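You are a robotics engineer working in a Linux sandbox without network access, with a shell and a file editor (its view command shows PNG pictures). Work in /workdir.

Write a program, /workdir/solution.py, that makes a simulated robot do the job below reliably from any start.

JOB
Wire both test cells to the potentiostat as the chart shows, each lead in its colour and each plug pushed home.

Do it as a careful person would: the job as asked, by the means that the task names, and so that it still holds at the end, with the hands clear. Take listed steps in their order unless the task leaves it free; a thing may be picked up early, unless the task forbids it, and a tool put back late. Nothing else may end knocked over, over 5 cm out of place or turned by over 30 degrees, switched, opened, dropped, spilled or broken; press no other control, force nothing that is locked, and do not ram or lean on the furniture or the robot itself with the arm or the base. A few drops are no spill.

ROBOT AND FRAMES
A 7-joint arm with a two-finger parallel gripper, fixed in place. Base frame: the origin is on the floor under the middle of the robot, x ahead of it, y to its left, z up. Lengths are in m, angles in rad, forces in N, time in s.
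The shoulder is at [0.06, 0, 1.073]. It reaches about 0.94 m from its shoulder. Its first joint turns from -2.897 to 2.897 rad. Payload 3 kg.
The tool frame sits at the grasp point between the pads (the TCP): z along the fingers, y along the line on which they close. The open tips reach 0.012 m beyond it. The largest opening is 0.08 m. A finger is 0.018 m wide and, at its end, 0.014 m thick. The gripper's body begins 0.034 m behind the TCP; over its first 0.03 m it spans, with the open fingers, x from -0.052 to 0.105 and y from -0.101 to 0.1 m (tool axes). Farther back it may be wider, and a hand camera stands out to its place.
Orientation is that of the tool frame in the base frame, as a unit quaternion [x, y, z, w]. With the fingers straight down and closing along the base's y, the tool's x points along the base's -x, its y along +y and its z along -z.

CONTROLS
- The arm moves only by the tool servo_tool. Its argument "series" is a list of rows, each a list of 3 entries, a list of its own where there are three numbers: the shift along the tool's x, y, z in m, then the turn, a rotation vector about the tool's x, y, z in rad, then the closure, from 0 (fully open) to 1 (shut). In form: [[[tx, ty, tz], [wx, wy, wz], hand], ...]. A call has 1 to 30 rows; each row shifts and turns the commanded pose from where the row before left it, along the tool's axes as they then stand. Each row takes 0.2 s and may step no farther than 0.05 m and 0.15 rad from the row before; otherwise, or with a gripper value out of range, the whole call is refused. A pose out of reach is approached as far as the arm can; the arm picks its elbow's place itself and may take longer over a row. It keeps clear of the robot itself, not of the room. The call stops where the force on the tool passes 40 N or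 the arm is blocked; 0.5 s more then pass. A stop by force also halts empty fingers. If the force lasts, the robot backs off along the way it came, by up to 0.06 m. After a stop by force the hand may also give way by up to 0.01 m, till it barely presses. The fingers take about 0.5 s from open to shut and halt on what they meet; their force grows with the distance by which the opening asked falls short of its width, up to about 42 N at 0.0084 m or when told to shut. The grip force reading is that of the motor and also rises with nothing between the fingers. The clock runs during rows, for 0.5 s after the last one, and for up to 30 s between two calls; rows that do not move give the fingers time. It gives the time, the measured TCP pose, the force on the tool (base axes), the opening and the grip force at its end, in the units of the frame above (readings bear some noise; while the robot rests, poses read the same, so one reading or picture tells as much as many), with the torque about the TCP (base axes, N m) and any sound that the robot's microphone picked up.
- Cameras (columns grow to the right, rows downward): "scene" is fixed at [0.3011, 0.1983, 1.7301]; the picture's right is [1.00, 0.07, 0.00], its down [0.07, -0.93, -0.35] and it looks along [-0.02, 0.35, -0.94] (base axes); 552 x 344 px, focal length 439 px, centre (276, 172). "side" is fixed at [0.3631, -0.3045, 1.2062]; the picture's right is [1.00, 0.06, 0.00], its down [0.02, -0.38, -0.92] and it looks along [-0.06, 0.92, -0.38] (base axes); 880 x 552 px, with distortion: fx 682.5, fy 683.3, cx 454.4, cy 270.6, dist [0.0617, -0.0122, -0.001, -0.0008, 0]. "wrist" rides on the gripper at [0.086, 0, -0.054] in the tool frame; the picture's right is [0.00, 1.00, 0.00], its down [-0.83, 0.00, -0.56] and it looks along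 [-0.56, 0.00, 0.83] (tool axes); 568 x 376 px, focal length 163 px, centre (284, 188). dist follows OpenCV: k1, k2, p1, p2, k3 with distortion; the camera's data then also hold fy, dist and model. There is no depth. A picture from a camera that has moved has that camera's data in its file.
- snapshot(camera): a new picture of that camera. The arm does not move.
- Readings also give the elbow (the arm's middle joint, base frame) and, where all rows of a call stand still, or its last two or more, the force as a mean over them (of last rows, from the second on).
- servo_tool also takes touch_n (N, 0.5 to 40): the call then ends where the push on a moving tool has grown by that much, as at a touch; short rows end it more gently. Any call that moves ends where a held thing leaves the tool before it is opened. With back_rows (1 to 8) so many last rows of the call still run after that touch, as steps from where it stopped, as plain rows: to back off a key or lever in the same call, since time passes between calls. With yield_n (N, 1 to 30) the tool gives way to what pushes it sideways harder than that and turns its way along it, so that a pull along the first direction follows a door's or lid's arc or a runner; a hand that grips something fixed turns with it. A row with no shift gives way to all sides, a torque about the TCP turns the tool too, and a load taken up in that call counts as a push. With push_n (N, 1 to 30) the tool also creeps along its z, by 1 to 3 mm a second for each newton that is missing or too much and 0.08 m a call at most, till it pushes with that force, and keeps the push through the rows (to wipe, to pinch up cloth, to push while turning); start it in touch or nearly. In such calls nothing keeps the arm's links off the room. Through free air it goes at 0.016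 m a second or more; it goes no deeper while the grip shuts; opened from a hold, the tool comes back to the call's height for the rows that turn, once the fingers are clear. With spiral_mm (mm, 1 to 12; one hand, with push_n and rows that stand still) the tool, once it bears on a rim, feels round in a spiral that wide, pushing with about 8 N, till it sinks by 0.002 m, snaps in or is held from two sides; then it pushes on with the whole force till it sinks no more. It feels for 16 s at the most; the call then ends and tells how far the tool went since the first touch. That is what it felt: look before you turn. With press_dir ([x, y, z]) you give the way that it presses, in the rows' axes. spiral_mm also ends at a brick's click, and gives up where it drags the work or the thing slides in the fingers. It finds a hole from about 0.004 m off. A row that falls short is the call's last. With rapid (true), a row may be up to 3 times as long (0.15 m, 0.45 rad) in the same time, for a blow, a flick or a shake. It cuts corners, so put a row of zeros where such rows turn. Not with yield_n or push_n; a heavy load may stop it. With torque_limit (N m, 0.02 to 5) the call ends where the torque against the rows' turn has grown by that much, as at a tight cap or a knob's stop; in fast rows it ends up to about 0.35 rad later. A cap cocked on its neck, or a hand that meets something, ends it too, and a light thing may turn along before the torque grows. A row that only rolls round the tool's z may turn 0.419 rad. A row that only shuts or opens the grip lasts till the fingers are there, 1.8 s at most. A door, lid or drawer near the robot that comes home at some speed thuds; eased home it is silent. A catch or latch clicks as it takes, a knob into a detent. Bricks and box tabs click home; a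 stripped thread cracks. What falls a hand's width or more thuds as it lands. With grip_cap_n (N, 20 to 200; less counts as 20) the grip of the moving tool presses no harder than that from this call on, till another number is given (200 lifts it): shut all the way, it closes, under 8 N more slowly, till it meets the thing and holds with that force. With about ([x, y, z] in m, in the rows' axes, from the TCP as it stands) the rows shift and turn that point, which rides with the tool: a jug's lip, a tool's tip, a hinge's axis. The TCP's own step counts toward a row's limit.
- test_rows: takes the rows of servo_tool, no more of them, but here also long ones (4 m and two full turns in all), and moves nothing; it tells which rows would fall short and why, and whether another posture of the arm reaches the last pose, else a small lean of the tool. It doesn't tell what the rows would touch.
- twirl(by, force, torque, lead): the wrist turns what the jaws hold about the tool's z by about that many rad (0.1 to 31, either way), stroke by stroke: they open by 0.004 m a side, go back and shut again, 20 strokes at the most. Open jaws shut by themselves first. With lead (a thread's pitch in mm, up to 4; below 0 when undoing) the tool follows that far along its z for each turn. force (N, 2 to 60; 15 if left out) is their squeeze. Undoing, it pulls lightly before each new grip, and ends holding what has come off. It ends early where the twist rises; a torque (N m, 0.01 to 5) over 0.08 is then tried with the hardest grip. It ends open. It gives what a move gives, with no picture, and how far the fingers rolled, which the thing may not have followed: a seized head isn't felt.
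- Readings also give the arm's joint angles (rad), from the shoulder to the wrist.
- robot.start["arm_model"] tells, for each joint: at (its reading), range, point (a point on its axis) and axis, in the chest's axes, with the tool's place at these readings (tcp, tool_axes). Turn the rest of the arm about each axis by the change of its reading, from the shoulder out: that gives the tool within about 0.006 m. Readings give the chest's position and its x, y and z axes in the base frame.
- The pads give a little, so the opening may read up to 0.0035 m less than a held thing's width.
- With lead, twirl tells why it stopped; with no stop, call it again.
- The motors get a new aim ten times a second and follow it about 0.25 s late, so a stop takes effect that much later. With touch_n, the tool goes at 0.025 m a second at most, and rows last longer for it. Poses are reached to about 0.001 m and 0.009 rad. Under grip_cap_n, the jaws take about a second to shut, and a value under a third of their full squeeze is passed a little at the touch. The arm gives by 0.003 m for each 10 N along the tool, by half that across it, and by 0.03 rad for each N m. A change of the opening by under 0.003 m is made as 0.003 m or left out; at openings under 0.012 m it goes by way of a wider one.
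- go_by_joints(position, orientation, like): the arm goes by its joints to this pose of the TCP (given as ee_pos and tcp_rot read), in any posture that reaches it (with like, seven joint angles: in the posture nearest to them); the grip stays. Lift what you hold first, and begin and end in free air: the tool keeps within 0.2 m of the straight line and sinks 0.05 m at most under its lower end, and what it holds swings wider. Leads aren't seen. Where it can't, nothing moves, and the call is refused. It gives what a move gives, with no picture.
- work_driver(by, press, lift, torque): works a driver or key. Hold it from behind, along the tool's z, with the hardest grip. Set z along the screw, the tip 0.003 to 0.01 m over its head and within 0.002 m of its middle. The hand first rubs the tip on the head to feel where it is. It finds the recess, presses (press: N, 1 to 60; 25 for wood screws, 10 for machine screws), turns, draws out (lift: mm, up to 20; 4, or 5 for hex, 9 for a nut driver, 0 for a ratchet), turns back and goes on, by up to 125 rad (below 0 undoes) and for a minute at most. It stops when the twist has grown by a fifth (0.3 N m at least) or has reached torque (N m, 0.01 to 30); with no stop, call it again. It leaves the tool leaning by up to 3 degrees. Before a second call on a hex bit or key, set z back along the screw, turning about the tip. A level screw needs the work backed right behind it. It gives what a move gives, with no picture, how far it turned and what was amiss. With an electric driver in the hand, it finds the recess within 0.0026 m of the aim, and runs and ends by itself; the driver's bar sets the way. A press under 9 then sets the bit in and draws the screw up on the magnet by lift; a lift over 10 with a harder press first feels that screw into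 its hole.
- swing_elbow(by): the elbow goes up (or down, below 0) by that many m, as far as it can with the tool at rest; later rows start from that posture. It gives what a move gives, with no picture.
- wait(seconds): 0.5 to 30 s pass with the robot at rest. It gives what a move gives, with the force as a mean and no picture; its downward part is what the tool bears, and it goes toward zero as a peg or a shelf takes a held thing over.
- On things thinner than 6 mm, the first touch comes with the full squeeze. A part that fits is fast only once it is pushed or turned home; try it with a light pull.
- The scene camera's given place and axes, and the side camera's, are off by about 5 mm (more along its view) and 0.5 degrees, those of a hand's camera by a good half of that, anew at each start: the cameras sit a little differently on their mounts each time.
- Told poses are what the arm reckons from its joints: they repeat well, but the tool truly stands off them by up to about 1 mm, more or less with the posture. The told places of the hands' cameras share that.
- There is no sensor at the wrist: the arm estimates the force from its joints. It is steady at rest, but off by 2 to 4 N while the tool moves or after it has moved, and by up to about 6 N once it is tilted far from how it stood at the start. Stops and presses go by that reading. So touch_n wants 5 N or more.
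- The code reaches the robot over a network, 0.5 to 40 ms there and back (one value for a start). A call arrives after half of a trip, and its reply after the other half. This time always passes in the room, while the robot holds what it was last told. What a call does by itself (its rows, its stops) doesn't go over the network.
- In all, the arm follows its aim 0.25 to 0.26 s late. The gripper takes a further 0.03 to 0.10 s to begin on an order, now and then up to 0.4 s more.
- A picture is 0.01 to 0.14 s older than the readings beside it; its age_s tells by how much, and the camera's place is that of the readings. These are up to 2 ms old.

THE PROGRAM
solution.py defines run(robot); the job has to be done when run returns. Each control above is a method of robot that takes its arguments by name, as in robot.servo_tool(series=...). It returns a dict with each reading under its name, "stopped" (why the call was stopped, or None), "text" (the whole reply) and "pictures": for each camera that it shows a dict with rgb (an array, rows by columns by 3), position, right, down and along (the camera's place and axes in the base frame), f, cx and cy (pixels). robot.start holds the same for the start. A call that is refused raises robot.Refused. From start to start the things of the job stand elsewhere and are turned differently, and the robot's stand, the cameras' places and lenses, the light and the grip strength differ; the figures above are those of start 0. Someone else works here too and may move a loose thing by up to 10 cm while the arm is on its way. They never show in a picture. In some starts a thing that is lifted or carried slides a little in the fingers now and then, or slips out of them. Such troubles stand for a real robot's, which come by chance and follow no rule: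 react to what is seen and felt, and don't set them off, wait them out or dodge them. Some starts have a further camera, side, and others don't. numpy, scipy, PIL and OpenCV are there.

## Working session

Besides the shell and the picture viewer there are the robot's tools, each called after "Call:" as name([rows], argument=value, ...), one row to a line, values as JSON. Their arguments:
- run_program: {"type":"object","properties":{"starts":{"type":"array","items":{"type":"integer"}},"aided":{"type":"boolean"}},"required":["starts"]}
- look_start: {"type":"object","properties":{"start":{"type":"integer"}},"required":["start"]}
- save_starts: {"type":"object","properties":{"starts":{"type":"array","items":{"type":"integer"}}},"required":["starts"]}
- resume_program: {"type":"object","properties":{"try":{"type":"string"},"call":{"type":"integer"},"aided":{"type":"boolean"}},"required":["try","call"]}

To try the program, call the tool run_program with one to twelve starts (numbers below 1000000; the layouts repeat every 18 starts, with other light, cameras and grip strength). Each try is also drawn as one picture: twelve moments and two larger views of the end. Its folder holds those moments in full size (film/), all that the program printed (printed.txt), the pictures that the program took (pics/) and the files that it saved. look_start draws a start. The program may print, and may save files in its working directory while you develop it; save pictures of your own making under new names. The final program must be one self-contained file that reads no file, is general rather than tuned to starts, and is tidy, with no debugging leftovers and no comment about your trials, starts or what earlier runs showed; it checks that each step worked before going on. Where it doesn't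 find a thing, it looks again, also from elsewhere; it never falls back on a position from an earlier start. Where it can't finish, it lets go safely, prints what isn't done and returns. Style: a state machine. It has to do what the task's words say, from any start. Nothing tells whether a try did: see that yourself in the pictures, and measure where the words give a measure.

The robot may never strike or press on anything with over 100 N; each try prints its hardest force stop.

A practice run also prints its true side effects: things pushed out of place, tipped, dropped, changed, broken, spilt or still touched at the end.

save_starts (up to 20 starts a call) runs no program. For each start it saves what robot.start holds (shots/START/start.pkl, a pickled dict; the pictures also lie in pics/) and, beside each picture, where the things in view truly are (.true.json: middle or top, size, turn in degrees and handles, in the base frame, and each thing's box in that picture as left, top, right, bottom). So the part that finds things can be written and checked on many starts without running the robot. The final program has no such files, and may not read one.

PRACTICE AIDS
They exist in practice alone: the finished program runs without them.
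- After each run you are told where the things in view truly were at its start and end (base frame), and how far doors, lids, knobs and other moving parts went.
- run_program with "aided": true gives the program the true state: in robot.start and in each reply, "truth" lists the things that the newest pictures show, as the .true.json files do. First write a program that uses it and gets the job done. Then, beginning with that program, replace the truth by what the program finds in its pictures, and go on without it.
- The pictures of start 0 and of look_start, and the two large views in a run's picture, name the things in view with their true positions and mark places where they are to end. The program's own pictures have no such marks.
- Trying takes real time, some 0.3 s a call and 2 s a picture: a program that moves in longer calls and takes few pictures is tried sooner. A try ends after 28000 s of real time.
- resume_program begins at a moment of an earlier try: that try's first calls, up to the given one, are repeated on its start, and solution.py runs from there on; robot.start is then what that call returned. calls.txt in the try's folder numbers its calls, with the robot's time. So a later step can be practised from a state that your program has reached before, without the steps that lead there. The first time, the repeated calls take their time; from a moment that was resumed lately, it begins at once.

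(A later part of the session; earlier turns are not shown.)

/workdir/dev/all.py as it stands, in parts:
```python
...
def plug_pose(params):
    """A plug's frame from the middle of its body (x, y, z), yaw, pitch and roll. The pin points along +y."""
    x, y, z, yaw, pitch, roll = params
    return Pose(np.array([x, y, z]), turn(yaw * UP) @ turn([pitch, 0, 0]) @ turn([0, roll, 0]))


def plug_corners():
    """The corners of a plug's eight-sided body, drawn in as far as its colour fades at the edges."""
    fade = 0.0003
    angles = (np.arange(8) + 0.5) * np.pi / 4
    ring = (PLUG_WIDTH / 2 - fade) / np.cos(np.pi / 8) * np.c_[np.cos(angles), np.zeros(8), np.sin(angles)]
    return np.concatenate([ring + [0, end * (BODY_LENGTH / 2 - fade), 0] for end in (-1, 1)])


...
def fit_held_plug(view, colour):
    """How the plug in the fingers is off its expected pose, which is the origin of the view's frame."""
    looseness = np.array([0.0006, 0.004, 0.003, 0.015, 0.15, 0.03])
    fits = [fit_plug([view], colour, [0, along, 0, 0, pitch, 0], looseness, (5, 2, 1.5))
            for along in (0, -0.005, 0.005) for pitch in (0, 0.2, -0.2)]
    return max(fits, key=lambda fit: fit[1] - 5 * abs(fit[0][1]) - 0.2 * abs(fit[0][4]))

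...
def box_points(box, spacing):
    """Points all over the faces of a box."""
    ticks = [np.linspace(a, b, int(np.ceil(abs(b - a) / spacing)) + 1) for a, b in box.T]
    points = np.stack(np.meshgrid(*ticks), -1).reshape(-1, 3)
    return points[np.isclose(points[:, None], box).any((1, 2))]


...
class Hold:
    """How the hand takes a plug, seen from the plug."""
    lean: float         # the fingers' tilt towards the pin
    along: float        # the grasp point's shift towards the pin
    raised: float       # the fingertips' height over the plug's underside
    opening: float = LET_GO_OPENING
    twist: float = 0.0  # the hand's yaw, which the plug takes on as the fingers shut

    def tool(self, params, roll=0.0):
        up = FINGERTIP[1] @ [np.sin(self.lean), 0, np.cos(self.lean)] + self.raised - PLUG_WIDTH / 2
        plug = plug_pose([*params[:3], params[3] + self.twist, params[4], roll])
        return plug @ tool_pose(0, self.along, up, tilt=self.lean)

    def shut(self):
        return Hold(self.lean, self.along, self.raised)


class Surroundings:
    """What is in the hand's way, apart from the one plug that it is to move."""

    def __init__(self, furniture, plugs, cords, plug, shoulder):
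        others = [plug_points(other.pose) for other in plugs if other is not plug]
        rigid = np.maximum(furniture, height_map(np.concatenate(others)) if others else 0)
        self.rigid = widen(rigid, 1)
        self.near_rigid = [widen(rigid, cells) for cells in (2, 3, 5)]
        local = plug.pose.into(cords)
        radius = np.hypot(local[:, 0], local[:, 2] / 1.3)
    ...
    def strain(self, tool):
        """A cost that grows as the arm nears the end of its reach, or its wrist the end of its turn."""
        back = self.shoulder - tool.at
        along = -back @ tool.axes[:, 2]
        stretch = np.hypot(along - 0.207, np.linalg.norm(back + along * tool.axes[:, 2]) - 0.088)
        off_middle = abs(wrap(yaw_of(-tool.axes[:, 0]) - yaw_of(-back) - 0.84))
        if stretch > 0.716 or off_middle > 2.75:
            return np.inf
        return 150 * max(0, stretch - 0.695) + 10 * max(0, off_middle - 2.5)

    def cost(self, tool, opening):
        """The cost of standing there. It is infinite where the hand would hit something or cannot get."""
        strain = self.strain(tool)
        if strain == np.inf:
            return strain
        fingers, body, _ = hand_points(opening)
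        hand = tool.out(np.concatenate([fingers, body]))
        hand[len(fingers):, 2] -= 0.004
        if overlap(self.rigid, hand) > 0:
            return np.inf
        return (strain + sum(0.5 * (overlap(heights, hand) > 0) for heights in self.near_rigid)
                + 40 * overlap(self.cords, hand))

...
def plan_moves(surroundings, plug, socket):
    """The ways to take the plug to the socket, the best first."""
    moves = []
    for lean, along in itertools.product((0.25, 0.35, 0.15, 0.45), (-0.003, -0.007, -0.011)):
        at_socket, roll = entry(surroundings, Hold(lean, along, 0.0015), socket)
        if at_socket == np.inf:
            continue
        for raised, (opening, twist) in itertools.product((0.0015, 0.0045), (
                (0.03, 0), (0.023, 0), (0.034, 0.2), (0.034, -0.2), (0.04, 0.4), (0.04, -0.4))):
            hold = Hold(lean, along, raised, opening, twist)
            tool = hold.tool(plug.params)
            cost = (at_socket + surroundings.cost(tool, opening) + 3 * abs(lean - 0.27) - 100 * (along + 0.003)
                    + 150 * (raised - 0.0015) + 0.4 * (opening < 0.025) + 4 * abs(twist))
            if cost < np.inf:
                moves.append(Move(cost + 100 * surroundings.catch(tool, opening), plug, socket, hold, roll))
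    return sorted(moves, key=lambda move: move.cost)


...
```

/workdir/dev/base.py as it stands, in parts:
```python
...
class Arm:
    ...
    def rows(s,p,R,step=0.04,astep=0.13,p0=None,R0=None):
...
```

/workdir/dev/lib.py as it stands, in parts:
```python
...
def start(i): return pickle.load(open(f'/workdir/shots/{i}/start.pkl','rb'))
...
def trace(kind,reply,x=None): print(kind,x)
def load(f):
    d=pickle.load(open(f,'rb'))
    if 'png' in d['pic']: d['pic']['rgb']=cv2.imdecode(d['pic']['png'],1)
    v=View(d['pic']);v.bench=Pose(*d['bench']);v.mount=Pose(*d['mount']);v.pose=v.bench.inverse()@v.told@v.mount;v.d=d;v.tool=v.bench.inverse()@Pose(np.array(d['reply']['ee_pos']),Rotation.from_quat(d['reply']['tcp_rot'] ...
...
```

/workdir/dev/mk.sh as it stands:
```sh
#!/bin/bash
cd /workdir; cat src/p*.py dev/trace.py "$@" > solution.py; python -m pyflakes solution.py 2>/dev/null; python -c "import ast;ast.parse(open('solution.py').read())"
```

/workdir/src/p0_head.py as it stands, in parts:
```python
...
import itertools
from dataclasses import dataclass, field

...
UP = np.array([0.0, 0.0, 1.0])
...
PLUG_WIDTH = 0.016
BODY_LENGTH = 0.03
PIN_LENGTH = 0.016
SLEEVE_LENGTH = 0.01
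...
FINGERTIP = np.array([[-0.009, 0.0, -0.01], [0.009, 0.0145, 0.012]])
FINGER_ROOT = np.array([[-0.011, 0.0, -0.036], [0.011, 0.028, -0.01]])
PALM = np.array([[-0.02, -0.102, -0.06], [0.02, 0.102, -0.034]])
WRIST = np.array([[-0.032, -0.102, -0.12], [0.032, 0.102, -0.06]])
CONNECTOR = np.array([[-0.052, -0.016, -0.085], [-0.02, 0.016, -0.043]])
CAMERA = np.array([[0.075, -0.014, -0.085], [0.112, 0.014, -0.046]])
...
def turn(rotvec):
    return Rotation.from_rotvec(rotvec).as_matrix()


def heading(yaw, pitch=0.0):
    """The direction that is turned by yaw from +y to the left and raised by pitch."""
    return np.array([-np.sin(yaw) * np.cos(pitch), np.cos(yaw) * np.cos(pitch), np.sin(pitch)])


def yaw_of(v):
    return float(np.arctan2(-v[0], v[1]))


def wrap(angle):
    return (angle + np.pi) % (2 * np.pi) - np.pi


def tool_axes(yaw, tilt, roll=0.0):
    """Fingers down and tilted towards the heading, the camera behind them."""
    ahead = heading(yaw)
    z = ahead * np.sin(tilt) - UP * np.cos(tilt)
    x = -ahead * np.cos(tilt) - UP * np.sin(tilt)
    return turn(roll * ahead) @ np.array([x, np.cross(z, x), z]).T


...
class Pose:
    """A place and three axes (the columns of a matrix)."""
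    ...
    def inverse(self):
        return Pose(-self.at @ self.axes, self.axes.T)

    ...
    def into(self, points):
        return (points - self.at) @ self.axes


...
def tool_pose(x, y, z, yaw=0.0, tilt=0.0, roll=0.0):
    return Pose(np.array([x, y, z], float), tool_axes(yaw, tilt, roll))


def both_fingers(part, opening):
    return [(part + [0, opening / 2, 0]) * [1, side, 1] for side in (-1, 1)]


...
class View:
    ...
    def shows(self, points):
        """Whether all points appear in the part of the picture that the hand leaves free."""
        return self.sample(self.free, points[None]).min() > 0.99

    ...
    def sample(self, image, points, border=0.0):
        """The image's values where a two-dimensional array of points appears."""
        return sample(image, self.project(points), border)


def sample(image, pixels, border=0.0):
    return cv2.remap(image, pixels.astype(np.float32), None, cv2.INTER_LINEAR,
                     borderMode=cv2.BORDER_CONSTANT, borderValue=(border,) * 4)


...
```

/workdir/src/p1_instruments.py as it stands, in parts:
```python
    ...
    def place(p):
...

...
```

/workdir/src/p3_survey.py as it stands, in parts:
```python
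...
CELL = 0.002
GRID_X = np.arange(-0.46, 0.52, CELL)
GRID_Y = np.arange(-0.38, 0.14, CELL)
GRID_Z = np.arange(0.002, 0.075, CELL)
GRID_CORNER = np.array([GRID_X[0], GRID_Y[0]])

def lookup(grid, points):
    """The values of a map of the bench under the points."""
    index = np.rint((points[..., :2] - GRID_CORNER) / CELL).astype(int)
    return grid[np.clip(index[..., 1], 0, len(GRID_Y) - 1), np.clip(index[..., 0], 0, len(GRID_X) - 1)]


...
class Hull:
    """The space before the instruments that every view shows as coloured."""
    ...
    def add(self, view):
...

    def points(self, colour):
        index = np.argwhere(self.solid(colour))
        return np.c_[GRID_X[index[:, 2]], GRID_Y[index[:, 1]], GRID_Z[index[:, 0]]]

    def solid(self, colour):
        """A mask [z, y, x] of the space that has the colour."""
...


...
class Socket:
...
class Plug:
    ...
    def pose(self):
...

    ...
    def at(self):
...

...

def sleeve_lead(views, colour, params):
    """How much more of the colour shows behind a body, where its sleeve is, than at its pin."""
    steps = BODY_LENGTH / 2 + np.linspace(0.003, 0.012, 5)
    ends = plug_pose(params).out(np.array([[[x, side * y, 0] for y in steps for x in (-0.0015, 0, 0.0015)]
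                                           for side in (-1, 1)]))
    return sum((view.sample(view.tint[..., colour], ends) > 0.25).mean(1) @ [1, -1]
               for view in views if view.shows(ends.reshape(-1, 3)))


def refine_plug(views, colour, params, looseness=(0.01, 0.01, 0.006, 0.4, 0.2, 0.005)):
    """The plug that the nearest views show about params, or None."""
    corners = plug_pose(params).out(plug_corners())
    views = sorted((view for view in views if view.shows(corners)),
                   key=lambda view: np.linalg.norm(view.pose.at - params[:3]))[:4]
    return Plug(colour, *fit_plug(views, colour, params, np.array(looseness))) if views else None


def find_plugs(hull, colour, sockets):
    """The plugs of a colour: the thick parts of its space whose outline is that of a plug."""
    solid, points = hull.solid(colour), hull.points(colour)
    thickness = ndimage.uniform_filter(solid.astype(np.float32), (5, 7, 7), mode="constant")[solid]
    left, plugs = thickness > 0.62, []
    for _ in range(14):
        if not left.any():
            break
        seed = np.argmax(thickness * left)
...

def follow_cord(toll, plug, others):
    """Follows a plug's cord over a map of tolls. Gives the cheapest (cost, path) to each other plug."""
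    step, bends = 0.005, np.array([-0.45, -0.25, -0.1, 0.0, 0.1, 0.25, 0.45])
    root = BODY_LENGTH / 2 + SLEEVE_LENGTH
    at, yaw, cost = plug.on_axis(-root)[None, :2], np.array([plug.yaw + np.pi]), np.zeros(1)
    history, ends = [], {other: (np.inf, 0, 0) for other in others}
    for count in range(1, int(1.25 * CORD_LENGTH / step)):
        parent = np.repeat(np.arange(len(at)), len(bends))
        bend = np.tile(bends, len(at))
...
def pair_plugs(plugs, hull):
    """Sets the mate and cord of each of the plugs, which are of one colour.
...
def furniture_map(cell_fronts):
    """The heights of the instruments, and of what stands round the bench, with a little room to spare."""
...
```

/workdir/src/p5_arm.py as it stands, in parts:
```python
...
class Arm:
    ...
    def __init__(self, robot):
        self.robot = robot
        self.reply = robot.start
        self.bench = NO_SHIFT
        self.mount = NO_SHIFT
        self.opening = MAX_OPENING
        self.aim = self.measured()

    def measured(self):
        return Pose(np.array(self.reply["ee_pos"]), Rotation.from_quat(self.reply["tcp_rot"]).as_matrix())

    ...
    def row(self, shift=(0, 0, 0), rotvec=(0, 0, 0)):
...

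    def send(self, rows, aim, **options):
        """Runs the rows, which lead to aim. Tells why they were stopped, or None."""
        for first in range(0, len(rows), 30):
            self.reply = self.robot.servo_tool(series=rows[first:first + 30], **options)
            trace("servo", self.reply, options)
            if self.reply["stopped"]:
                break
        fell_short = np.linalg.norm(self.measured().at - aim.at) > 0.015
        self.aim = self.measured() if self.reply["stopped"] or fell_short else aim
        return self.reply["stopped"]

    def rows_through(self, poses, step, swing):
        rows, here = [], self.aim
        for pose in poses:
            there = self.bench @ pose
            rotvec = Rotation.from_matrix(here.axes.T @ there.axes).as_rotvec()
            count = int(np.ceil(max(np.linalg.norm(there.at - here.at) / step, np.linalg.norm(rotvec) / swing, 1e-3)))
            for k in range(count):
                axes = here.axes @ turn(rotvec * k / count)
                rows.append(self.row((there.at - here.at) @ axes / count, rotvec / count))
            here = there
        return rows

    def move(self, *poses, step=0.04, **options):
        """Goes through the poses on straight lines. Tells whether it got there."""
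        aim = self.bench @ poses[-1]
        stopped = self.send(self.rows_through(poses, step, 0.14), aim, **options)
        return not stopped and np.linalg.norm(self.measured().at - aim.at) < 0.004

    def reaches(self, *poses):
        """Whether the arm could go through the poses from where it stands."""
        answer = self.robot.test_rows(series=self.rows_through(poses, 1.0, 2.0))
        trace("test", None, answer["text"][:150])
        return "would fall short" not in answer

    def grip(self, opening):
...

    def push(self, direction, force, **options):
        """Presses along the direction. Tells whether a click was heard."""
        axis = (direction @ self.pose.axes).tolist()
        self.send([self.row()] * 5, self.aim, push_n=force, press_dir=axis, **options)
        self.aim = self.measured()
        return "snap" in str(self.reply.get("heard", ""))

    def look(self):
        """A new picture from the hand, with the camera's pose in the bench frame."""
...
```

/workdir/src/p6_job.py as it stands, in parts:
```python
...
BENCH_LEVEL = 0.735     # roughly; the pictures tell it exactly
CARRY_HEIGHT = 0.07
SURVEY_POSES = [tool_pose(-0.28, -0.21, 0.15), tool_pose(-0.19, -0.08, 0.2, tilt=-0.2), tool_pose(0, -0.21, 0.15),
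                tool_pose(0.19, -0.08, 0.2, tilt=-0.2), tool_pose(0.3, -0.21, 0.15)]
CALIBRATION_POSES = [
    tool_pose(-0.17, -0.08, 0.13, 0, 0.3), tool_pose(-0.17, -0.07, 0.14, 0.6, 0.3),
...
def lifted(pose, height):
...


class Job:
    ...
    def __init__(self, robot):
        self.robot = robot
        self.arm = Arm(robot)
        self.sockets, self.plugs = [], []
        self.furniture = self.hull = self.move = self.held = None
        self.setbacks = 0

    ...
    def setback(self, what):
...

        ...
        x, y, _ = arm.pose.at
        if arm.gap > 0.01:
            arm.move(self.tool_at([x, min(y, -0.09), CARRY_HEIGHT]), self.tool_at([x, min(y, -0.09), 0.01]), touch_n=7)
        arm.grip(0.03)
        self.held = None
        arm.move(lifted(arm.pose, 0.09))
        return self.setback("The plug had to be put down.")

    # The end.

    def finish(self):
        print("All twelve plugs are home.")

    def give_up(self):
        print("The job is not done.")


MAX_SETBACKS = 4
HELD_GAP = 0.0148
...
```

View /workdir/dev/a.png

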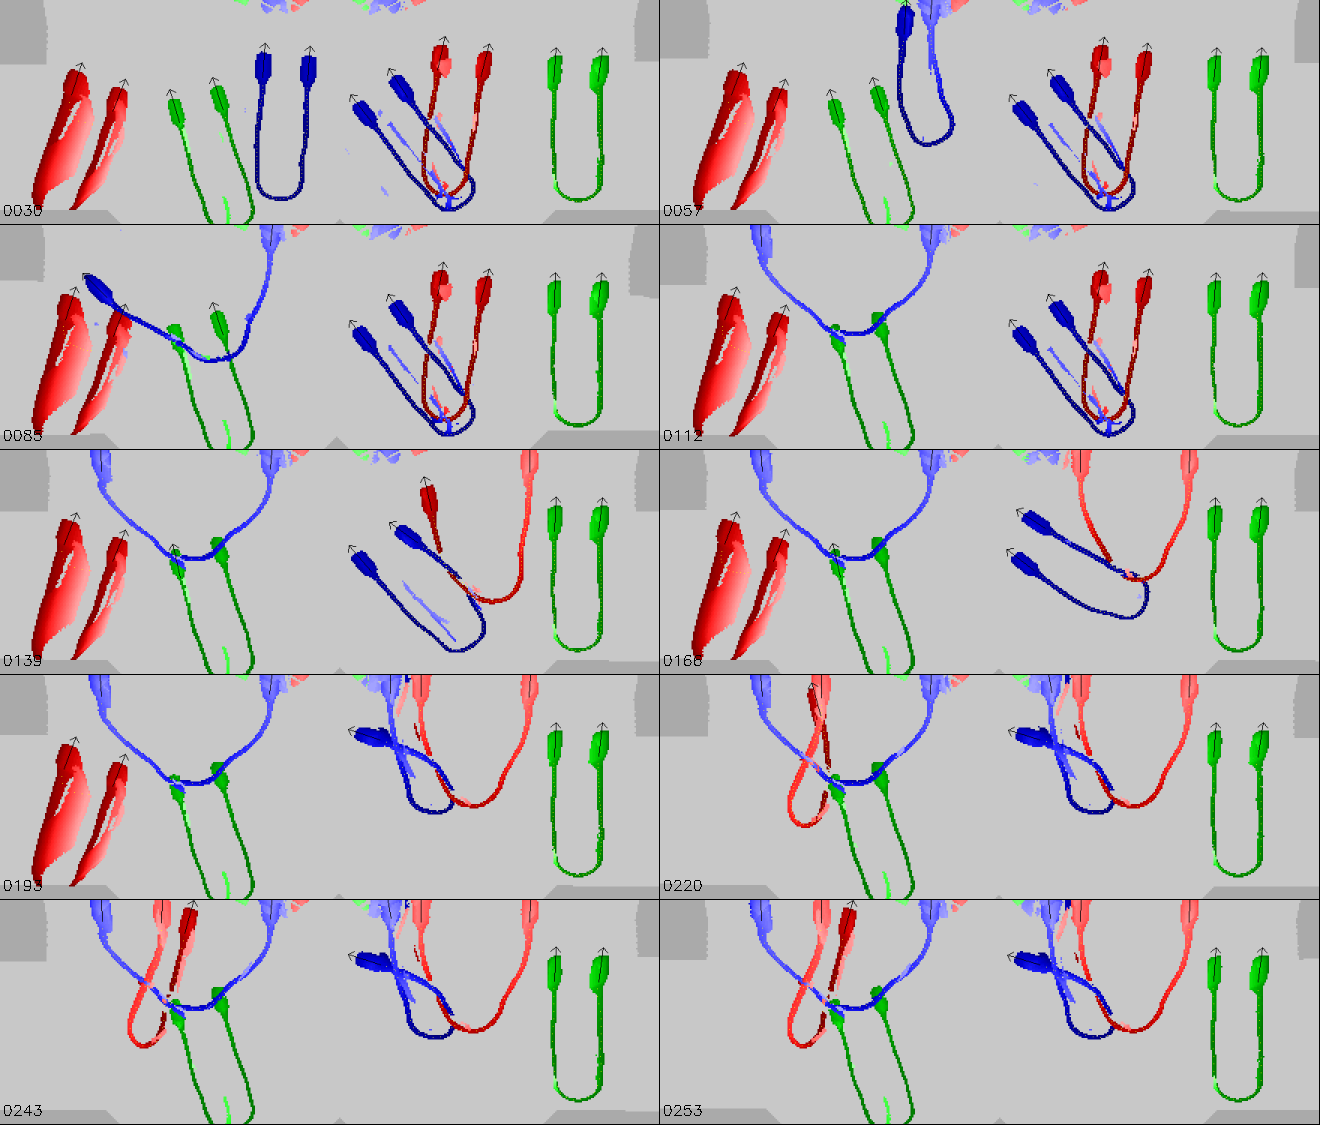

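```bash
cd /workdir; cat > src/p4_plan.py <<'E'

# ------------------------------------------------------------------------------ planning

SHOULDER = np.array([0.06, 0.0, 1.073])
LET_GO_OPENING = 0.026
LOW, HIGH = 0.0015, 0.0045      # the fingertips' heights over the bench; HIGH passes over a cord


def box_points(box, spacing):
    """Points all over the faces of a box."""
    ticks = [np.linspace(a, b, int(np.ceil(abs(b - a) / spacing)) + 1) for a, b in box.T]
    points = np.stack(np.meshgrid(*ticks), -1).reshape(-1, 3)
    return points[np.isclose(points[:, None], box).any((1, 2))]


@functools.cache
def hand_points(opening):
    """Points on the hand. Those off the fingers, which are known less well, are set a little nearer the tips."""
    fingers = [box_points(box, 0.003) for part in (FINGERTIP, FINGER_ROOT) for box in both_fingers(part, opening)]
    body = [box_points(box, 0.006) for box in (PALM, CONNECTOR, CAMERA)] + [box_points(WRIST, 0.012)]
    return np.concatenate([*fingers, np.concatenate(body) + [0, 0, 0.002]])


@functools.cache
def footprint(opening):
    """Points under and between the fingertips."""
    x, y, z = FINGERTIP[1] + [0.002, opening / 2 + 0.002, 0]
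    return box_points(np.array([[-x, -y, z], [x, y, z]]), CELL)


def height_map(points):
    heights = np.zeros((len(GRID_Y), len(GRID_X)))
    index = np.rint((points[:, :2] - GRID_CORNER) / CELL).astype(int)
    inside = ((index >= 0) & (index < heights.shape[::-1])).all(1)
    np.maximum.at(heights, tuple(index[inside].T[::-1]), points[inside, 2])
    return heights


def widen(heights, cells):
    return cv2.dilate(heights, cv2.getStructuringElement(cv2.MORPH_ELLIPSE, (2 * cells + 1,) * 2))


def plug_points(params):
    """Points on the upper half of a plug."""
    half = PLUG_WIDTH / 2
    body = np.array([[-half, -BODY_LENGTH / 2, 0], [half, BODY_LENGTH / 2, half]])
    spine = np.array([[-0.002, -BODY_LENGTH / 2 - SLEEVE_LENGTH, 0], [0.002, BODY_LENGTH / 2 + PIN_LENGTH, 0.003]])
    return plug_pose([*params[:5], 0]).out(np.concatenate([box_points(body, 0.0015), box_points(spine, 0.0015)]))


def depths(heights, points):
    """How deep each point reaches under a map of heights."""
    return np.maximum(lookup(heights, points) - points[:, 2], 0)


@dataclass(frozen=True)
class Hold:
    """How the hand takes a plug, seen from the plug."""
    lean: float = 0.25      # the fingers' tilt towards the pin
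    along: float = -0.003   # the grasp point's shift towards the pin
    raised: float = LOW     # the fingertips' height over the plug's underside
    opening: float = 0.03
    twist: float = 0.0      # the hand's yaw, which the plug takes on as the fingers shut
    slide: float = 0.0      # the fingers land this far towards the pin and sweep cords off as they slide back
    roll: float = 0.0
    flipped: bool = False   # the camera is on the pin's side

    def tool(self, params, slide=0.0):
        """The tool's pose at a plug."""
        up = (FINGERTIP[1] + [0, self.opening / 2, 0]) @ np.abs(tool_axes(0, self.lean, self.roll)[2])
        plug = plug_pose([*params[:3], params[3] + self.twist, *params[4:]])
        return plug @ tool_pose(0, self.along + slide, up + self.raised - PLUG_WIDTH / 2,
                                np.pi * self.flipped, self.lean, self.roll)

    def shut(self):
        return replace(self, twist=0.0)

    @property
    def cost(self):
        return (3 * abs(self.lean - 0.27) + 100 * abs(self.along + 0.003) + 250 * (self.raised - LOW)
                + 0.5 * (self.opening < 0.025) + 4 * abs(self.twist) + (1 + 30 * abs(self.slide)) * (self.slide != 0)
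                + 8 * abs(self.roll) + self.flipped)


class Surroundings:
    """What is in the hand's way, apart from the one plug that it is to move."""

    def __init__(self, furniture, plugs, hull, plug, shoulder):
        others = [plug_points(other.params) for other in plugs if other is not plug]
        rigid = np.maximum(furniture, height_map(np.concatenate(others)) if others else 0)
        self.rigid = widen(rigid, 1)
        self.near_rigid = [widen(rigid, cells) for cells in (2, 3, 5)]
        self.shoulder = shoulder
        foreign = np.concatenate([hull.points(colour) for colour in range(3) if colour != plug.colour])
        alike = hull.points(plug.colour)
        x, y, z = plug.pose.into(alike).T
        own = (np.abs(y) < BODY_LENGTH / 2 + 0.006) & (np.hypot(x, z / 1.5) < PLUG_WIDTH / 2 + 0.005)
        own |= (y < 0) & (y > -0.07) & (np.hypot(x, z / 1.5) < 0.008)
        self.cords = height_map(np.concatenate([foreign, alike[~own]]) - 0.003 * UP)
        if plug.cord is not None:
            own |= cKDTree(plug.cord[:len(plug.cord) // 2]).query(alike[:, :2])[0] < 0.008
        self.cords_left = height_map(np.concatenate([foreign, alike[~own]]) - 0.003 * UP)

    def strain(self, tool):
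        """A cost that grows as the arm nears the end of its reach, or its wrist the end of its turn."""
        back = self.shoulder - tool.at
        along = -back @ tool.axes[:, 2]
        stretch = np.hypot(along - 0.207, np.linalg.norm(back + along * tool.axes[:, 2]) - 0.088)
        off_middle = abs(wrap(yaw_of(-tool.axes[:, 0]) - yaw_of(-back) - 0.84))
        if stretch > 0.716 or off_middle > 2.75:
            return np.inf
        return 150 * max(0, stretch - 0.695) + 10 * max(0, off_middle - 2.5)

    def cost(self, tool, opening):
        """The cost of standing there. It is infinite where the hand would hit something or cannot get."""
        hand = tool.out(hand_points(opening))
        if depths(self.rigid, hand).any():
            return np.inf
        return (self.strain(tool) + sum(0.4 * depths(heights, hand).any() for heights in self.near_rigid)
                + 30 * depths(self.cords, hand).max())

    @staticmethod
    def catch(cords, tool, opening):
        """The cost of the cords that lie under and between the fingers."""
        return 0.2 * np.minimum(depths(cords, tool.out(footprint(opening))) / 0.005, 1).sum()

    def ways_to_take(self, params, holds):
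        """The holds that can be had on a plug, each with its best slide, as (cost, hold)."""
        for hold in holds:
            tool = hold.tool(params)
            standing = self.cost(tool, hold.opening)
            if standing == np.inf:
                continue
            caught = self.catch(self.cords, tool, hold.opening)
            ways = [(caught + hold.cost, hold)]
            for slides in (np.arange(1, 6) * side * 0.01 for side in (1, -1) if caught > 1):
                for slide in slides:
                    landing, sliding = hold.tool(params, slide), replace(hold, slide=slide)
                    if depths(self.rigid, landing.out(hand_points(hold.opening))).any() or self.strain(landing) > 3:
                        break
                    ways.append((0.1 * caught + self.catch(self.cords, landing, hold.opening) + sliding.cost, sliding))
            cost, best = min(ways, key=lambda way: way[0])
            yield standing + cost, best


@dataclass
class Move:
    """A plug is taken to a socket, where the hand stands rolled, or else to a place of rest."""
    cost: float
    plug: Plug
    hold: Hold
    goal: np.ndarray
    socket: Socket = None


def plan_moves(surroundings, plug, socket):
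    """The ways to take the plug to the socket, the best first."""
    moves = []
    for lean, along in itertools.product((0.25, 0.35, 0.15, 0.45), (-0.003, -0.007, -0.011)):
        at_socket, roll = min((surroundings.cost(Hold(lean, along).tool([*socket.home[:5], roll]), LET_GO_OPENING)
                               + 3 * abs(roll), roll) for roll in (0.0, 0.15, -0.15, 0.3, -0.3))
        holds = [Hold(lean, along, raised, opening, twist) for raised in (LOW, HIGH) for opening, twist in OPENINGS]
        if at_socket < np.inf:
            moves += [Move(at_socket + cost, plug, hold, np.r_[socket.home[:5], roll], socket)
                      for cost, hold in surroundings.ways_to_take([*plug.params[:5], 0], holds)]
    return sorted(moves, key=lambda move: move.cost)


OPENINGS = ((0.03, 0), (0.023, 0), (0.034, 0.2), (0.034, -0.2), (0.04, 0.4), (0.04, -0.4))


def plan_rest(surroundings, plug, hold, start, sliding):
    """The best place near start to lay the plug down for taking it afresh, as (cost, params)."""
    best = (np.inf, None)
    yaws = {0.0, round(wrap(start[3]) / 2, 1), round(wrap(start[3]), 1), round(float(np.sign(wrap(start[3]))), 1)}
    for x, y, yaw in itertools.product(np.arange(-0.1, 0.11, 0.02), np.arange(-0.2, -0.06, 0.02), yaws):
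        goal = np.array([start[0] + x, y, PLUG_WIDTH / 2, yaw, 0, 0])
        cost = 25 * np.linalg.norm(goal[:2] - start[:2]) + 1.5 * abs(yaw) + 100 * max(0, abs(goal[0] - 0.02) - 0.36)
        if plug.mate:
            apart = np.linalg.norm(goal[:2] - plug.mate.at[:2])
            cost += 60 * max(0, 0.08 - apart, apart - 0.2) + 60 * max(0, abs(goal[1] - plug.mate.at[1]) - 0.09)
        if cost > best[0]:
            continue
        afresh = Hold().tool(goal)
        cost += surroundings.catch(surroundings.cords_left, afresh, 0.03) + surroundings.cost(afresh, 0.03)
        way = np.linspace([*start[:3], wrap(start[3]), 0, 0], goal, 6)[1:] if sliding else [goal]
        if cost < best[0] and all(surroundings.cost(hold.tool(at), LET_GO_OPENING if at is goal else PLUG_WIDTH) < np.inf
                                  and not depths(surroundings.rigid, plug_points(at)).any() for at in way):
            best = (cost, goal)
    return best


def plan_shifts(surroundings, plug):
    """The ways to draw the plug, by any part, to where it is easier to take; the best first."""
    holds = [Hold(lean, along, raised, opening, twist, roll=roll, flipped=flipped)
             for lean in (0.05, 0.25, 0.42) for along in (-0.003, -0.014, -0.026, 0.012, 0.026) for raised in (LOW, HIGH)
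             for opening, twist in OPENINGS for roll, flipped in ((0, False), (0, True), (0.2, False), (-0.2, False))
             if raised == LOW or not roll]
    moves = []
    for cost, hold in sorted(surroundings.ways_to_take([*plug.params[:5], 0], holds), key=lambda way: way[0])[:6]:
        resting, goal = plan_rest(surroundings, plug, hold.shut(), plug.params + [0, 0, 0, hold.twist, 0, 0], True)
        if resting < np.inf:
            moves.append(Move(cost + resting, plug, hold, goal))
    return sorted(moves, key=lambda move: move.cost)


def first_end_harm(plug, socket):
    """How much a lead is disturbed if this end is plugged in first.

    The springy cord shoves the other end if the plug comes towards it, and drags it if the plug
    goes far from it. Ends that change sides leave a curl in the cord.
    """
    side = np.sign(plug.mate.at[0] - plug.at[0])
    apart = side * (plug.mate.at[0] - socket.home[0])
    curls = side * (socket.partner.home[0] - socket.home[0]) < 0
    return 200 * max(0, 0.09 - apart) + 100 * max(0, apart - 0.2) + CURL_HARM * curls


CURL_HARM = 10


def open_tasks(plugs, sockets):
    """What could be joined next, as (harm, plug, socket), the least harm first."""
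    tasks = []
    for colour in range(3):
        own = [plug for plug in plugs if plug.colour == colour]
        taken = {plug.socket for plug in own}
        loose = [plug for plug in own if plug.mate and not plug.socket]
        tasks += [(-5, plug, plug.mate.socket.partner) for plug in loose
                  if plug.mate.socket and plug.mate.socket.partner not in taken]
        leads = sorted(((plug, plug.mate) for plug in loose if not plug.mate.socket and plug.at[0] < plug.mate.at[0]),
                       key=lambda lead: lead[0].at[0] + lead[1].at[0])
        wires = [(socket, socket.partner) for socket in sockets if socket.colour == colour
                 and socket.home[0] < socket.partner.home[0] and not {socket, socket.partner} & taken]
        if len(leads) == len(wires):
            tasks += [(first_end_harm(plug, socket), plug, socket)
                      for lead, wire in zip(leads, wires) for plug in lead for socket in wire]
    return sorted(tasks, key=lambda task: task[0])
E
sed -i 's/from dataclasses import dataclass, field/from dataclasses import dataclass, replace/' src/p0_head.py
python - <<'E'
p='/workdir/src/p3_survey.py';s=open(p).read()
a=s.index('def find_plugs(');b=s.index('def follow_cord(')
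s=s[:a]+'''def find_seated(hull, socket):
    """The plug that sticks in the socket, or None."""
    core = socket.home[:3] + np.mgrid[-2:3, -7:-2, -2:3].reshape(3, -1).T * CELL
    if hull.holds(socket.colour, core).mean() < 0.6:
        return None
    fits = [refine_plug(hull.views, socket.colour, socket.home - [0, out, 0, 0, 0, 0], (0.002, 0.01, 0.001, 0.05, 0.05, 0.1))
            for out in (0, 0.006)]
    plug = max(filter(None, fits), key=lambda plug: plug.share, default=Plug(socket.colour, socket.home, 0.0))
    plug.socket = socket
    return plug


def find_plugs(hull, colour, sockets, earlier):
    """The plugs of a colour: the thick parts of its space whose outline is that of a plug."""
    plugs = list(filter(None, (find_seated(hull, socket) for socket in sockets if socket.colour == colour)))
    points = hull.points(colour)
    thickness = hull.thickness()[hull.solid(colour)]
    left = (thickness > 0.6) & (points[:, 2] < 0.034)
    for _ in range(14):
        if not left.any():
            break
        seed = middle = points[np.argmax((thickness - 5 * points[:, 2]) * left)]
        for _ in range(3):
            body = points[(np.linalg.norm(points - middle, axis=1) < 0.018) & (thickness > 0.5)]
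            middle = body.mean(0)
        left &= np.minimum(*(np.linalg.norm(points - at, axis=1) for at in (middle, seed))) > 0.01
        yaws = np.arange(0, np.pi, 0.1)
        inside = [np.sum((np.abs((body - middle) @ turn(yaw * UP))[:, :2] < [0.006, 0.017]).all(1)) for yaw in yaws]
        guesses = [np.array([*middle, yaws[np.argmax(inside)], 0, 0])]
        guesses += [old.params for old in earlier if old.colour == colour and np.linalg.norm(old.at - middle) < 0.015]
        plug = max(filter(None, (refine_plug(hull.views, colour, guess) for guess in guesses)),
                   key=lambda plug: plug.share, default=None)
        trace("cand", None, (colour, middle, plug and (plug.params, round(plug.share, 2))))
        if plug and plug.share > 0.25:
            face_forward(hull.views, plug)
            plugs.append(plug)
            left &= (np.abs(plug.pose.into(points)) > [0.011, 0.022, 0.012]).any(1)
    plugs.sort(key=lambda plug: (plug.socket is None, -plug.share))
    return [plug for k, plug in enumerate(plugs)
            if all(np.linalg.norm(plug.at - other.at) > 0.014 for other in plugs[:k])][:4]


'''+s[b:]
a=s.index('def sleeve_lead(');b=s.index('def refine_plug(')
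s=s[:a]+'''def face_forward(views, plug):
    """Turns a plug round if more of its colour shows at the pin's end than at the sleeve's. Tells whether it did."""
    steps = BODY_LENGTH / 2 + np.linspace(0.003, 0.012, 5)
    ends = plug.pose.out(np.array([[[x, side * y, 0] for y in steps for x in (-0.0015, 0, 0.0015)] for side in (-1, 1)]))
    reversed_ = sum((view.sample(view.tint[..., plug.colour], ends) > 0.25).mean(1) @ [1, -1]
                    for view in views if view.shows(ends.reshape(-1, 3))) < 0
    if reversed_:
        plug.params = plug.params * [1, 1, 1, 1, -1, -1] + [0, 0, 0, np.pi, 0, 0]
    return reversed_


'''+s[b:]
s=s.replace('''    def points(self, colour):''','''    def thickness(self):
        """How full of any colour the space round each cell is."""
        return ndimage.uniform_filter((~self.empty & (self.seen >= 2)).astype(np.float32), (5, 7, 7), mode="constant")

    def holds(self, colour, points):
        index = np.rint((points - [*GRID_CORNER, GRID_Z[0]]) / CELL).astype(int)
        return self.solid(colour)[tuple(index.T[::-1])]

    def points(self, colour):''')
open(p,'w').write(s)

p='/workdir/src/p5_arm.py';s=open(p).read()
s=s.replace('''        self.aim = self.measured()

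    def measured''','''        self.aim = self.measured()
        self.clicked = False

    def measured''')
a=s.index('    def send(');b=s.index('    def rows_through(')
s=s[:a]+'''    def send(self, rows, aim, **options):
        """Runs the rows, which lead to aim. Tells whether the tool got there."""
        for first in range(0, len(rows), 30):
            self.reply = self.robot.servo_tool(series=rows[first:first + 30], **options)
            trace("servo", self.reply, options)
            self.clicked |= "snap" in str(self.reply.get("heard", ""))
            if self.reply["stopped"]:
                break
        arrived = not self.reply["stopped"] and np.linalg.norm(self.measured().at - aim.at) < 0.012
        self.aim = aim if arrived else self.measured()
        return arrived

'''+s[b:]
a=s.index('    def move(');b=s.index('    def reaches(')
s=s[:a]+'''    def move(self, *poses, step=0.04, **options):
        """Goes through the poses on straight lines and comes to rest. Tells whether it got there."""
        return self.send(self.rows_through(poses, step, 0.14) + [self.row()] * 2, self.bench @ poses[-1], **options)

'''+s[b:]
s=s.replace('''        """Presses along the direction. Tells whether a click was heard."""
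''','').replace('''        return "snap" in str(self.reply.get("heard", ""))

    def look''','''
    def look''')
open(p,'w').write(s)

p='/workdir/src/p6_job.py';s=open(p).read()
a=s.index('SURVEY_POSES');b=s.index('CALIBRATION_POSES')
s=s[:a]+'''SURVEY_POSES = [tool_pose(-0.29, -0.2, 0.15), tool_pose(-0.2, -0.08, 0.2, tilt=-0.2), tool_pose(-0.1, -0.21, 0.15),
                tool_pose(0.1, -0.21, 0.15), tool_pose(0.2, -0.08, 0.2, tilt=-0.2), tool_pose(0.32, -0.2, 0.15)]
'''+s[b:]
s=s.replace("CARRY_HEIGHT = 0.07","CARRY_HEIGHT = 0.08")
a=s.index('        self.plugs = []\n        for colour');b=s.index('    # The end.')
s=s[:a]+'''        earlier, self.plugs = self.plugs, []
        for colour in range(3):
            plugs = find_plugs(self.hull, colour, self.sockets, earlier)
            if len(plugs) >= 2:
                pair_plugs(plugs, self.hull)
            self.plugs += plugs
        trace("survey", None, self)
        return self.choose

    def surroundings(self, plug):
        return Surroundings(self.furniture, self.plugs, self.hull, plug, self.arm.bench.into(SHOULDER))

    def plan(self, plug, socket):
        """The ways to take the plug to the socket or, if they are poor, to an easier place; the best first."""
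        surroundings = self.surroundings(plug)
        moves = plan_moves(surroundings, plug, socket)
        if not moves or moves[0].cost > SHIFT_COST + 3:
            moves += [replace(move, cost=move.cost + SHIFT_COST) for move in plan_shifts(surroundings, plug)]
        moves.sort(key=lambda move: move.cost)
        trace("task", None, (plug.params, socket.name, moves and (round(moves[0].cost, 2), moves[0].hold, moves[0].goal)))
        return moves

    def choose(self):
        """Picks the plug to move next."""
        if sum(plug.socket is not None for plug in self.plugs) == len(self.sockets):
            return self.finish
        least = np.inf
        for harm, plug, socket in open_tasks(self.plugs, self.sockets):
            if harm < least:
                trace("harm", None, round(harm, 1))
                moves = self.plan(plug, socket)
                if moves and harm + 0.5 * moves[0].cost < least:
                    least, self.task = harm + 0.5 * moves[0].cost, (plug, socket)
        return self.inspect if least < np.inf else self.setback("No plug can be taken as things lie.")

    # Moving one plug.

    def refresh(self, plug, views):
        """Fits the plug anew to close views. Tells whether it is still there."""
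        fresh = refine_plug(views, plug.colour, plug.params, (0.003, 0.003, 0.002, 0.1, 0.1, 0.005))
        trace("refresh", None, fresh and (fresh.params - plug.params, round(fresh.share, 2)))
        if not fresh or fresh.share < 0.2:
            return False
        plug.params = fresh.params * [1, 1, 1, 1, 1, 0]
        return True

    def inspect(self):
        """Looks at the plug from close by and settles how to take it."""
        arm, (plug, socket) = self.arm, self.task
        x, y = np.clip(plug.at[0], -0.3, 0.4), min(plug.at[1] + 0.03, -0.06)
        for side in (1, -1) if arm.pose.at[0] > x else (-1, 1):
            arm.move(tool_pose(x + 0.045 * side, y, 0.11, tilt=0.15))
            self.hull.add(arm.look())
        if not self.refresh(plug, self.hull.views[-2:]):
            return self.setback("The plug is no longer where it lay.")
        face_forward(self.hull.views[-2:], plug)
        for move in self.plan(plug, socket)[:12]:
            landing = move.hold.tool(plug.params, move.hold.slide)
            if arm.reaches(*self.way_to(landing), landing, move.hold.tool(plug.params), move.hold.shut().tool(move.goal)):
                self.move = move
                trace("move", None, (plug.params, socket.name, move.cost, move.hold, move.goal))
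                return self.take
        return self.setback("The plug is out of reach.")

    def way_to(self, tool):
        """Waypoints to 5 cm over a pose. The hand turns where it cannot meet the instruments."""
        yaw = yaw_of(-tool.axes[:, 0])
        yaw += 2 * np.pi * (yaw < -2.3)
        x, y = tool.at[0], min(tool.at[1], -0.06 - 0.07 * np.sin(min(abs(yaw), np.pi / 2)))
        return [tool_pose(x, y, 0.11, yaw / 2, 0.25), Pose(np.array([x, y, 0.11]), tool.axes), lifted(tool, 0.055)]

    def take(self):
        """Lowers the fingers round the plug and shuts them."""
        arm, plug, hold = self.arm, self.move.plug, self.move.hold
        arm.opening = 0.05
        arm.move(*self.way_to(hold.tool(plug.params, hold.slide)))
        view = arm.look()
        if view.shows(plug.pose.out(plug_corners())):
            if not self.refresh(plug, [view]) or not self.refresh(plug, [view, *self.hull.views[-2:]]):
                return self.leave("The plug is no longer where it lay.")
        landing, tool = hold.tool(plug.params, hold.slide), hold.tool(plug.params)
        arm.opening = hold.opening
        arm.move(lifted(landing, 0.045))
        arm.move(landing, step=0.003, touch_n=7)
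        if hold.slide and arm.pose.at[2] < landing.at[2] + 0.003:
            arm.move(tool, step=0.003, touch_n=7)
        if np.linalg.norm(arm.pose.at - tool.at) > 0.004:
            return self.leave("The fingers met something on their way.")
        arm.grip(0)
        thin = abs(hold.along) > 0.02
        if not (0.002 if thin else HELD_GAP - 0.0015) < arm.gap < HELD_GAP + 0.0015:
            arm.grip(hold.opening)
            return self.leave("The fingers did not shut on the plug alone.")
        self.held = hold.shut().tool(np.zeros(6)).inverse()
        return self.carry if self.move.socket else self.shift

    def leave(self, why=None):
        """Takes the empty hand up and turns it back."""
        self.held = None
        self.arm.move(*self.way_to(self.arm.pose)[::-1])
        return self.setback(why) if why else self.survey

    def tool_at(self, params):
        """Where the tool stands when the held plug has this pose."""
        return plug_pose(params) @ self.held.inverse()

    def shift(self):
        """Draws the plug over the bench to an easier place."""
        goal = self.tool_at(self.move.goal)
        self.arm.move(lifted(self.arm.pose, 0.003), lifted(goal, 0.003), touch_n=8)
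        self.arm.grip(LET_GO_OPENING)
        return self.leave("A plug had to be drawn clear first.")

    def carry(self):
        """Lifts the plug and takes it before its socket."""
        arm, x = self.arm, self.move.goal[0]
        above = lifted(arm.pose, CARRY_HEIGHT - self.move.plug.at[2])
        turning = Pose(np.r_[self.way_to(above)[0].at[:2], above.at[2]], above.axes)
        if not arm.move(above, turning, self.tool_at([x, -0.055, CARRY_HEIGHT, 0, 0, 0]), touch_n=12):
            return self.put_down
        self.tries = 0
        return self.sight

    def sight(self):
        """Measures how the plug sits in the fingers."""
        view = self.arm.look()
        view.pose = (self.arm.pose @ self.held).inverse() @ view.pose
        params, share = fit_held_plug(view, self.move.plug.colour)
        trace("held", None, (params, share))
        if share < 0.35:
            return self.put_down
        self.held = self.held @ plug_pose(params)
        return self.insert

    def insert(self):
        """Pushes the plug home."""
        arm, goal, ahead = self.arm, self.move.goal, heading(0)
        before = self.tool_at(goal - [0, PIN_LENGTH + 0.008, 0, 0, 0, 0])
        arm.clicked = False

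        def depth():
            return (arm.pose @ self.held).at[1] - goal[1] + PIN_LENGTH

        if arm.move(lifted(before, CARRY_HEIGHT - goal[2]), before, touch_n=8):
            arm.move(self.tool_at(goal), step=0.002, touch_n=8)
            trace("touch", None, (arm.pose @ self.held).at - goal[:3])
            if not arm.clicked and depth() < 0.006:
                arm.push(ahead, 20, spiral_mm=4)
            if not arm.clicked and depth() > 0.004:
                arm.push(ahead, 22)
            trace("pushed", None, (arm.clicked, (arm.pose @ self.held).at - goal[:3]))
        if arm.clicked:
            return self.let_go
        self.tries += 1
        arm.move(before, self.tool_at([goal[0], -0.055, CARRY_HEIGHT, 0, 0, 0]), step=0.01)
        return self.sight if self.tries < 2 and arm.gap > 0.01 else self.put_down

    def let_go(self):
        arm = self.arm
        arm.grip(LET_GO_OPENING)
        self.held = None
        arm.move(Pose(arm.pose.out(np.array([0, 0, -0.03])), arm.pose.axes), Pose(arm.pose.at + [0, -0.04, 0.07], arm.pose.axes))
        return self.survey

    def put_down(self):
        """Lays a plug that could not be plugged in back on the bench."""
        arm, plug, hold = self.arm, self.move.plug, self.move.hold.shut()
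        if arm.gap > 0.01:
            here = np.r_[(arm.pose @ self.held).at, 0, 0, 0]
            goal = plan_rest(self.surroundings(plug), plug, hold, here, False)[1]
            tool = hold.tool(plug.params if goal is None else goal)
            arm.move(lifted(tool, CARRY_HEIGHT), lifted(tool, 0.002), touch_n=8)
            arm.move(lifted(arm.pose, 0.002))
        arm.grip(LET_GO_OPENING)
        return self.leave("The plug had to be put down.")

'''+s[b:]
s=s.replace("MAX_SETBACKS = 4","MAX_SETBACKS = 7\nSHIFT_COST = 5")
open(p,'w').write(s)
p='/workdir/src/p1_instruments.py';s=open(p).read()
open(p,'w').write(s)
E
cat > dev/replay.py <<'E'
from lib import *
import re,time
COL=[2,1,0,1,2,0,1,2,0,1,0,2];XS=[-.305,-.265,-.225,-.12,-.08,-.04,.04,.08,.12,.225,.265,.305]
def sockets():
    S=[Socket(f's{k+1}',c,np.r_[x,-.015,.045,0,0,0]) for k,(c,x) in enumerate(zip(COL,XS))]
    for a,b in [(2,5),(8,10),(1,3),(6,9),(0,4),(7,11)]: S[a].partner=S[b];S[b].partner=S[a]
    return S
F=furniture_map([Pose(np.array([x,0,.045]),np.eye(3)) for x in (-.265,.265)])
def survey_looks(run,n):
    """looks of the survey that ended at n, and those of the following inspect"""
    T=open(f'/workdir/runs/{run}/trace.txt').read()
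    for part in T.split('STATE survey')[1:]:
        if f'survey [{n}]' in part:
            a,b=part.split(f'survey [{n}]');b=b.split('STATE take')[0]
            return [[load(f'/workdir/runs/{run}/looks/{int(k):04d}.pkl') for k in re.findall(r'\[(\d+)\] look',x)] for x in (a,b)]
def rebuild(run,n,earlier=()):
    V,C=survey_looks(run,n);h=Hull()
    for v in V: h.add(v)
    S=sockets();P=[]
    for c in range(3):
        p=find_plugs(h,c,S,earlier)
        if len(p)>1: pair_plugs(p,h)
        P+=p
    return h,S,P,C,V[0].bench.into(SHOULDER)
E
cat > dev/t7.py <<'E'
import lib
from replay import *
lib.trace=lambda *a:None
h,S,P,C,sh=rebuild('005_start3',220)
for p in P: print(p.colour,p.params,round(p.share,2),p.socket and p.socket.name)
for harm,p,s in open_tasks(P,S)[:8]:
    t=time.time();su=Surroundings(F,P,h,p,sh);m=plan_moves(su,p,s);t1=time.time();k=plan_shifts(su,p)
    print(round(harm,1),p.at,round(p.yaw,2),s.home[0],m and (round(m[0].cost,2),m[0].hold,m[0].goal[5]),round(t1-t,1),'\n     ',k and (round(k[0].cost,2),k[0].hold,k[0].goal),round(time.time()-t1,1))
E
cd dev; python t7.py | sed 's/np.float64//g'
```

```text
0 [ 0.2652 -0.0176  0.0453 -0.0243 -0.0557  0.0017] 0.89 s11
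0 [-0.2252 -0.0183  0.0459 -0.0081 -0.008   0.0797] 0.86 s3
0 [ 0.1206 -0.0174  0.0451 -0.0086  0.0125 -0.0047] 0.6 s9
0 [-0.2307 -0.0429  0.0085  0.2503 -0.0071  0.0004] 0.8 None
1 [ 0.2984 -0.0972  0.0085  6.247  -0.0387 -0.0002] 0.82 None
1 [ 0.3583 -0.0975  0.0091 -0.0842 -0.0535  0.0001] 0.75 None
1 [-0.1484 -0.1356  0.0078  0.3162 -0.0286  0.0002] 0.59 None
1 [-0.2056 -0.1525  0.0078  0.3039 -0.0281  0.0004] 0.56 None
2 [-0.3054 -0.016   0.0455  0.0172 -0.016  -0.013 ] 0.89 s1
2 [-0.0801 -0.0158  0.0458 -0.0038  0.0381 -0.0306] 0.58 s5
2 [ 0.0801 -0.0145  0.0451 -0.0053  0.0226  0.0135] 0.51 s8
2 [ 0.0521 -0.0855  0.0116  1.2683 -0.2098 -0.0003] 0.77 None
-5 [-0.2307 -0.0429  0.0085] 0.25 -0.04 ((19.98), Hold(lean=0.25, along=-0.011, raised=0.0015, opening=0.034, twist=-0.2, slide=(-0.03), roll=0.0, flipped=False), (0.0)) 0.2 
      ((13.52), Hold(lean=0.25, along=-0.026, raised=0.0015, opening=0.034, twist=0.2, slide=(-0.04), roll=-0.2, flipped=False), array([-0.3307, -0.08  ,  0.008 ,  0.    ,  0.    ,  0.    ])) 1.3
-5 [ 0.0521 -0.0855  0.0116] 1.27 0.305 ((14.37), Hold(lean=0.45, along=-0.011, raised=0.0045, opening=0.04, twist=-0.4, slide=0.0, roll=0.0, flipped=False), (0.0)) 0.1 
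      ((15.18), Hold(lean=0.42, along=-0.014, raised=0.0015, opening=0.04, twist=-0.4, slide=0.0, roll=-0.2, flipped=False), array([ 0.0321, -0.08  ,  0.008 ,  0.    ,  0.    ,  0.    ])) 0.9
0 [-0.2056 -0.1525  0.0078] 0.3 -0.265 ((7.13), Hold(lean=0.25, along=-0.003, raised=0.0015, opening=0.03, twist=0, slide=(-0.05), roll=0.0, flipped=False), (0.0)) 0.5 
      ((8.08), Hold(lean=0.25, along=-0.003, raised=0.0015, opening=0.03, twist=0, slide=(-0.05), roll=0, flipped=False), array([-0.1856, -0.2   ,  0.008 ,  0.    ,  0.    ,  0.    ])) 2.5
0.9 [-0.1484 -0.1356  0.0078] 0.32 -0.12 ((5.57), Hold(lean=0.25, along=-0.011, raised=0.0015, opening=0.03, twist=0, slide=(-0.02), roll=0.0, flipped=False), (0.0)) 0.6 
      ((3.89), Hold(lean=0.25, along=-0.026, raised=0.0015, opening=0.03, twist=0, slide=0.0, roll=0, flipped=False), array([-0.1084, -0.16  ,  0.008 ,  0.    ,  0.    ,  0.    ])) 3.3
10 [ 0.2984 -0.0972  0.0085] -0.04 0.225 ((2.3), Hold(lean=0.25, along=-0.003, raised=0.0015, opening=0.03, twist=0, slide=0.0, roll=0.0, flipped=False), (0.0)) 0.2 
      ((2.41), Hold(lean=0.25, along=-0.003, raised=0.0015, opening=0.03, twist=0, slide=0.0, roll=0, flipped=False), array([ 0.2984, -0.14  ,  0.008 ,  0.    ,  0.    ,  0.    ])) 1.1
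11.8 [ 0.2984 -0.0972  0.0085] -0.04 0.04 ((3.12), Hold(lean=0.25, along=-0.003, raised=0.0015, opening=0.03, twist=0, slide=0.0, roll=0.0, flipped=False), (0.0)) 0.2 
      ((2.41), Hold(lean=0.25, along=-0.003, raised=0.0015, opening=0.03, twist=0, slide=0.0, roll=0, flipped=False), array([ 0.2984, -0.14  ,  0.008 ,  0.    ,  0.    ,  0.    ])) 1.3
32.7 [ 0.3583 -0.0975  0.0091] -0.08 0.225 ((3.27), Hold(lean=0.25, along=-0.003, raised=0.0015, opening=0.03, twist=0, slide=(0.02), roll=0.0, flipped=False), (0.0)) 0.5 
      ((2.22), Hold(lean=0.25, along=0.012, raised=0.0015, opening=0.03, twist=0, slide=0.0, roll=0, flipped=False), array([ 0.3783, -0.08  ,  0.008 ,  0.    ,  0.    ,  0.    ])) 2.0
33.7 [-0.2056 -0.1525  0.0078] 0.3 -0.12 ((7.04), Hold(lean=0.25, along=-0.003, raised=0.0015, opening=0.03, twist=0, slide=(-0.05), roll=0.0, flipped=False), (0.0)) 0.6 
      ((8.08), Hold(lean=0.25, along=-0.003, raised=0.0015, opening=0.03, twist=0, slide=(-0.05), roll=0, flipped=False), array([-0.1856, -0.2   ,  0.008 ,  0.    ,  0.    ,  0.    ])) 2.4
```

```bash
cd /workdir; dev/mk.sh
```

```text
(no output)
```

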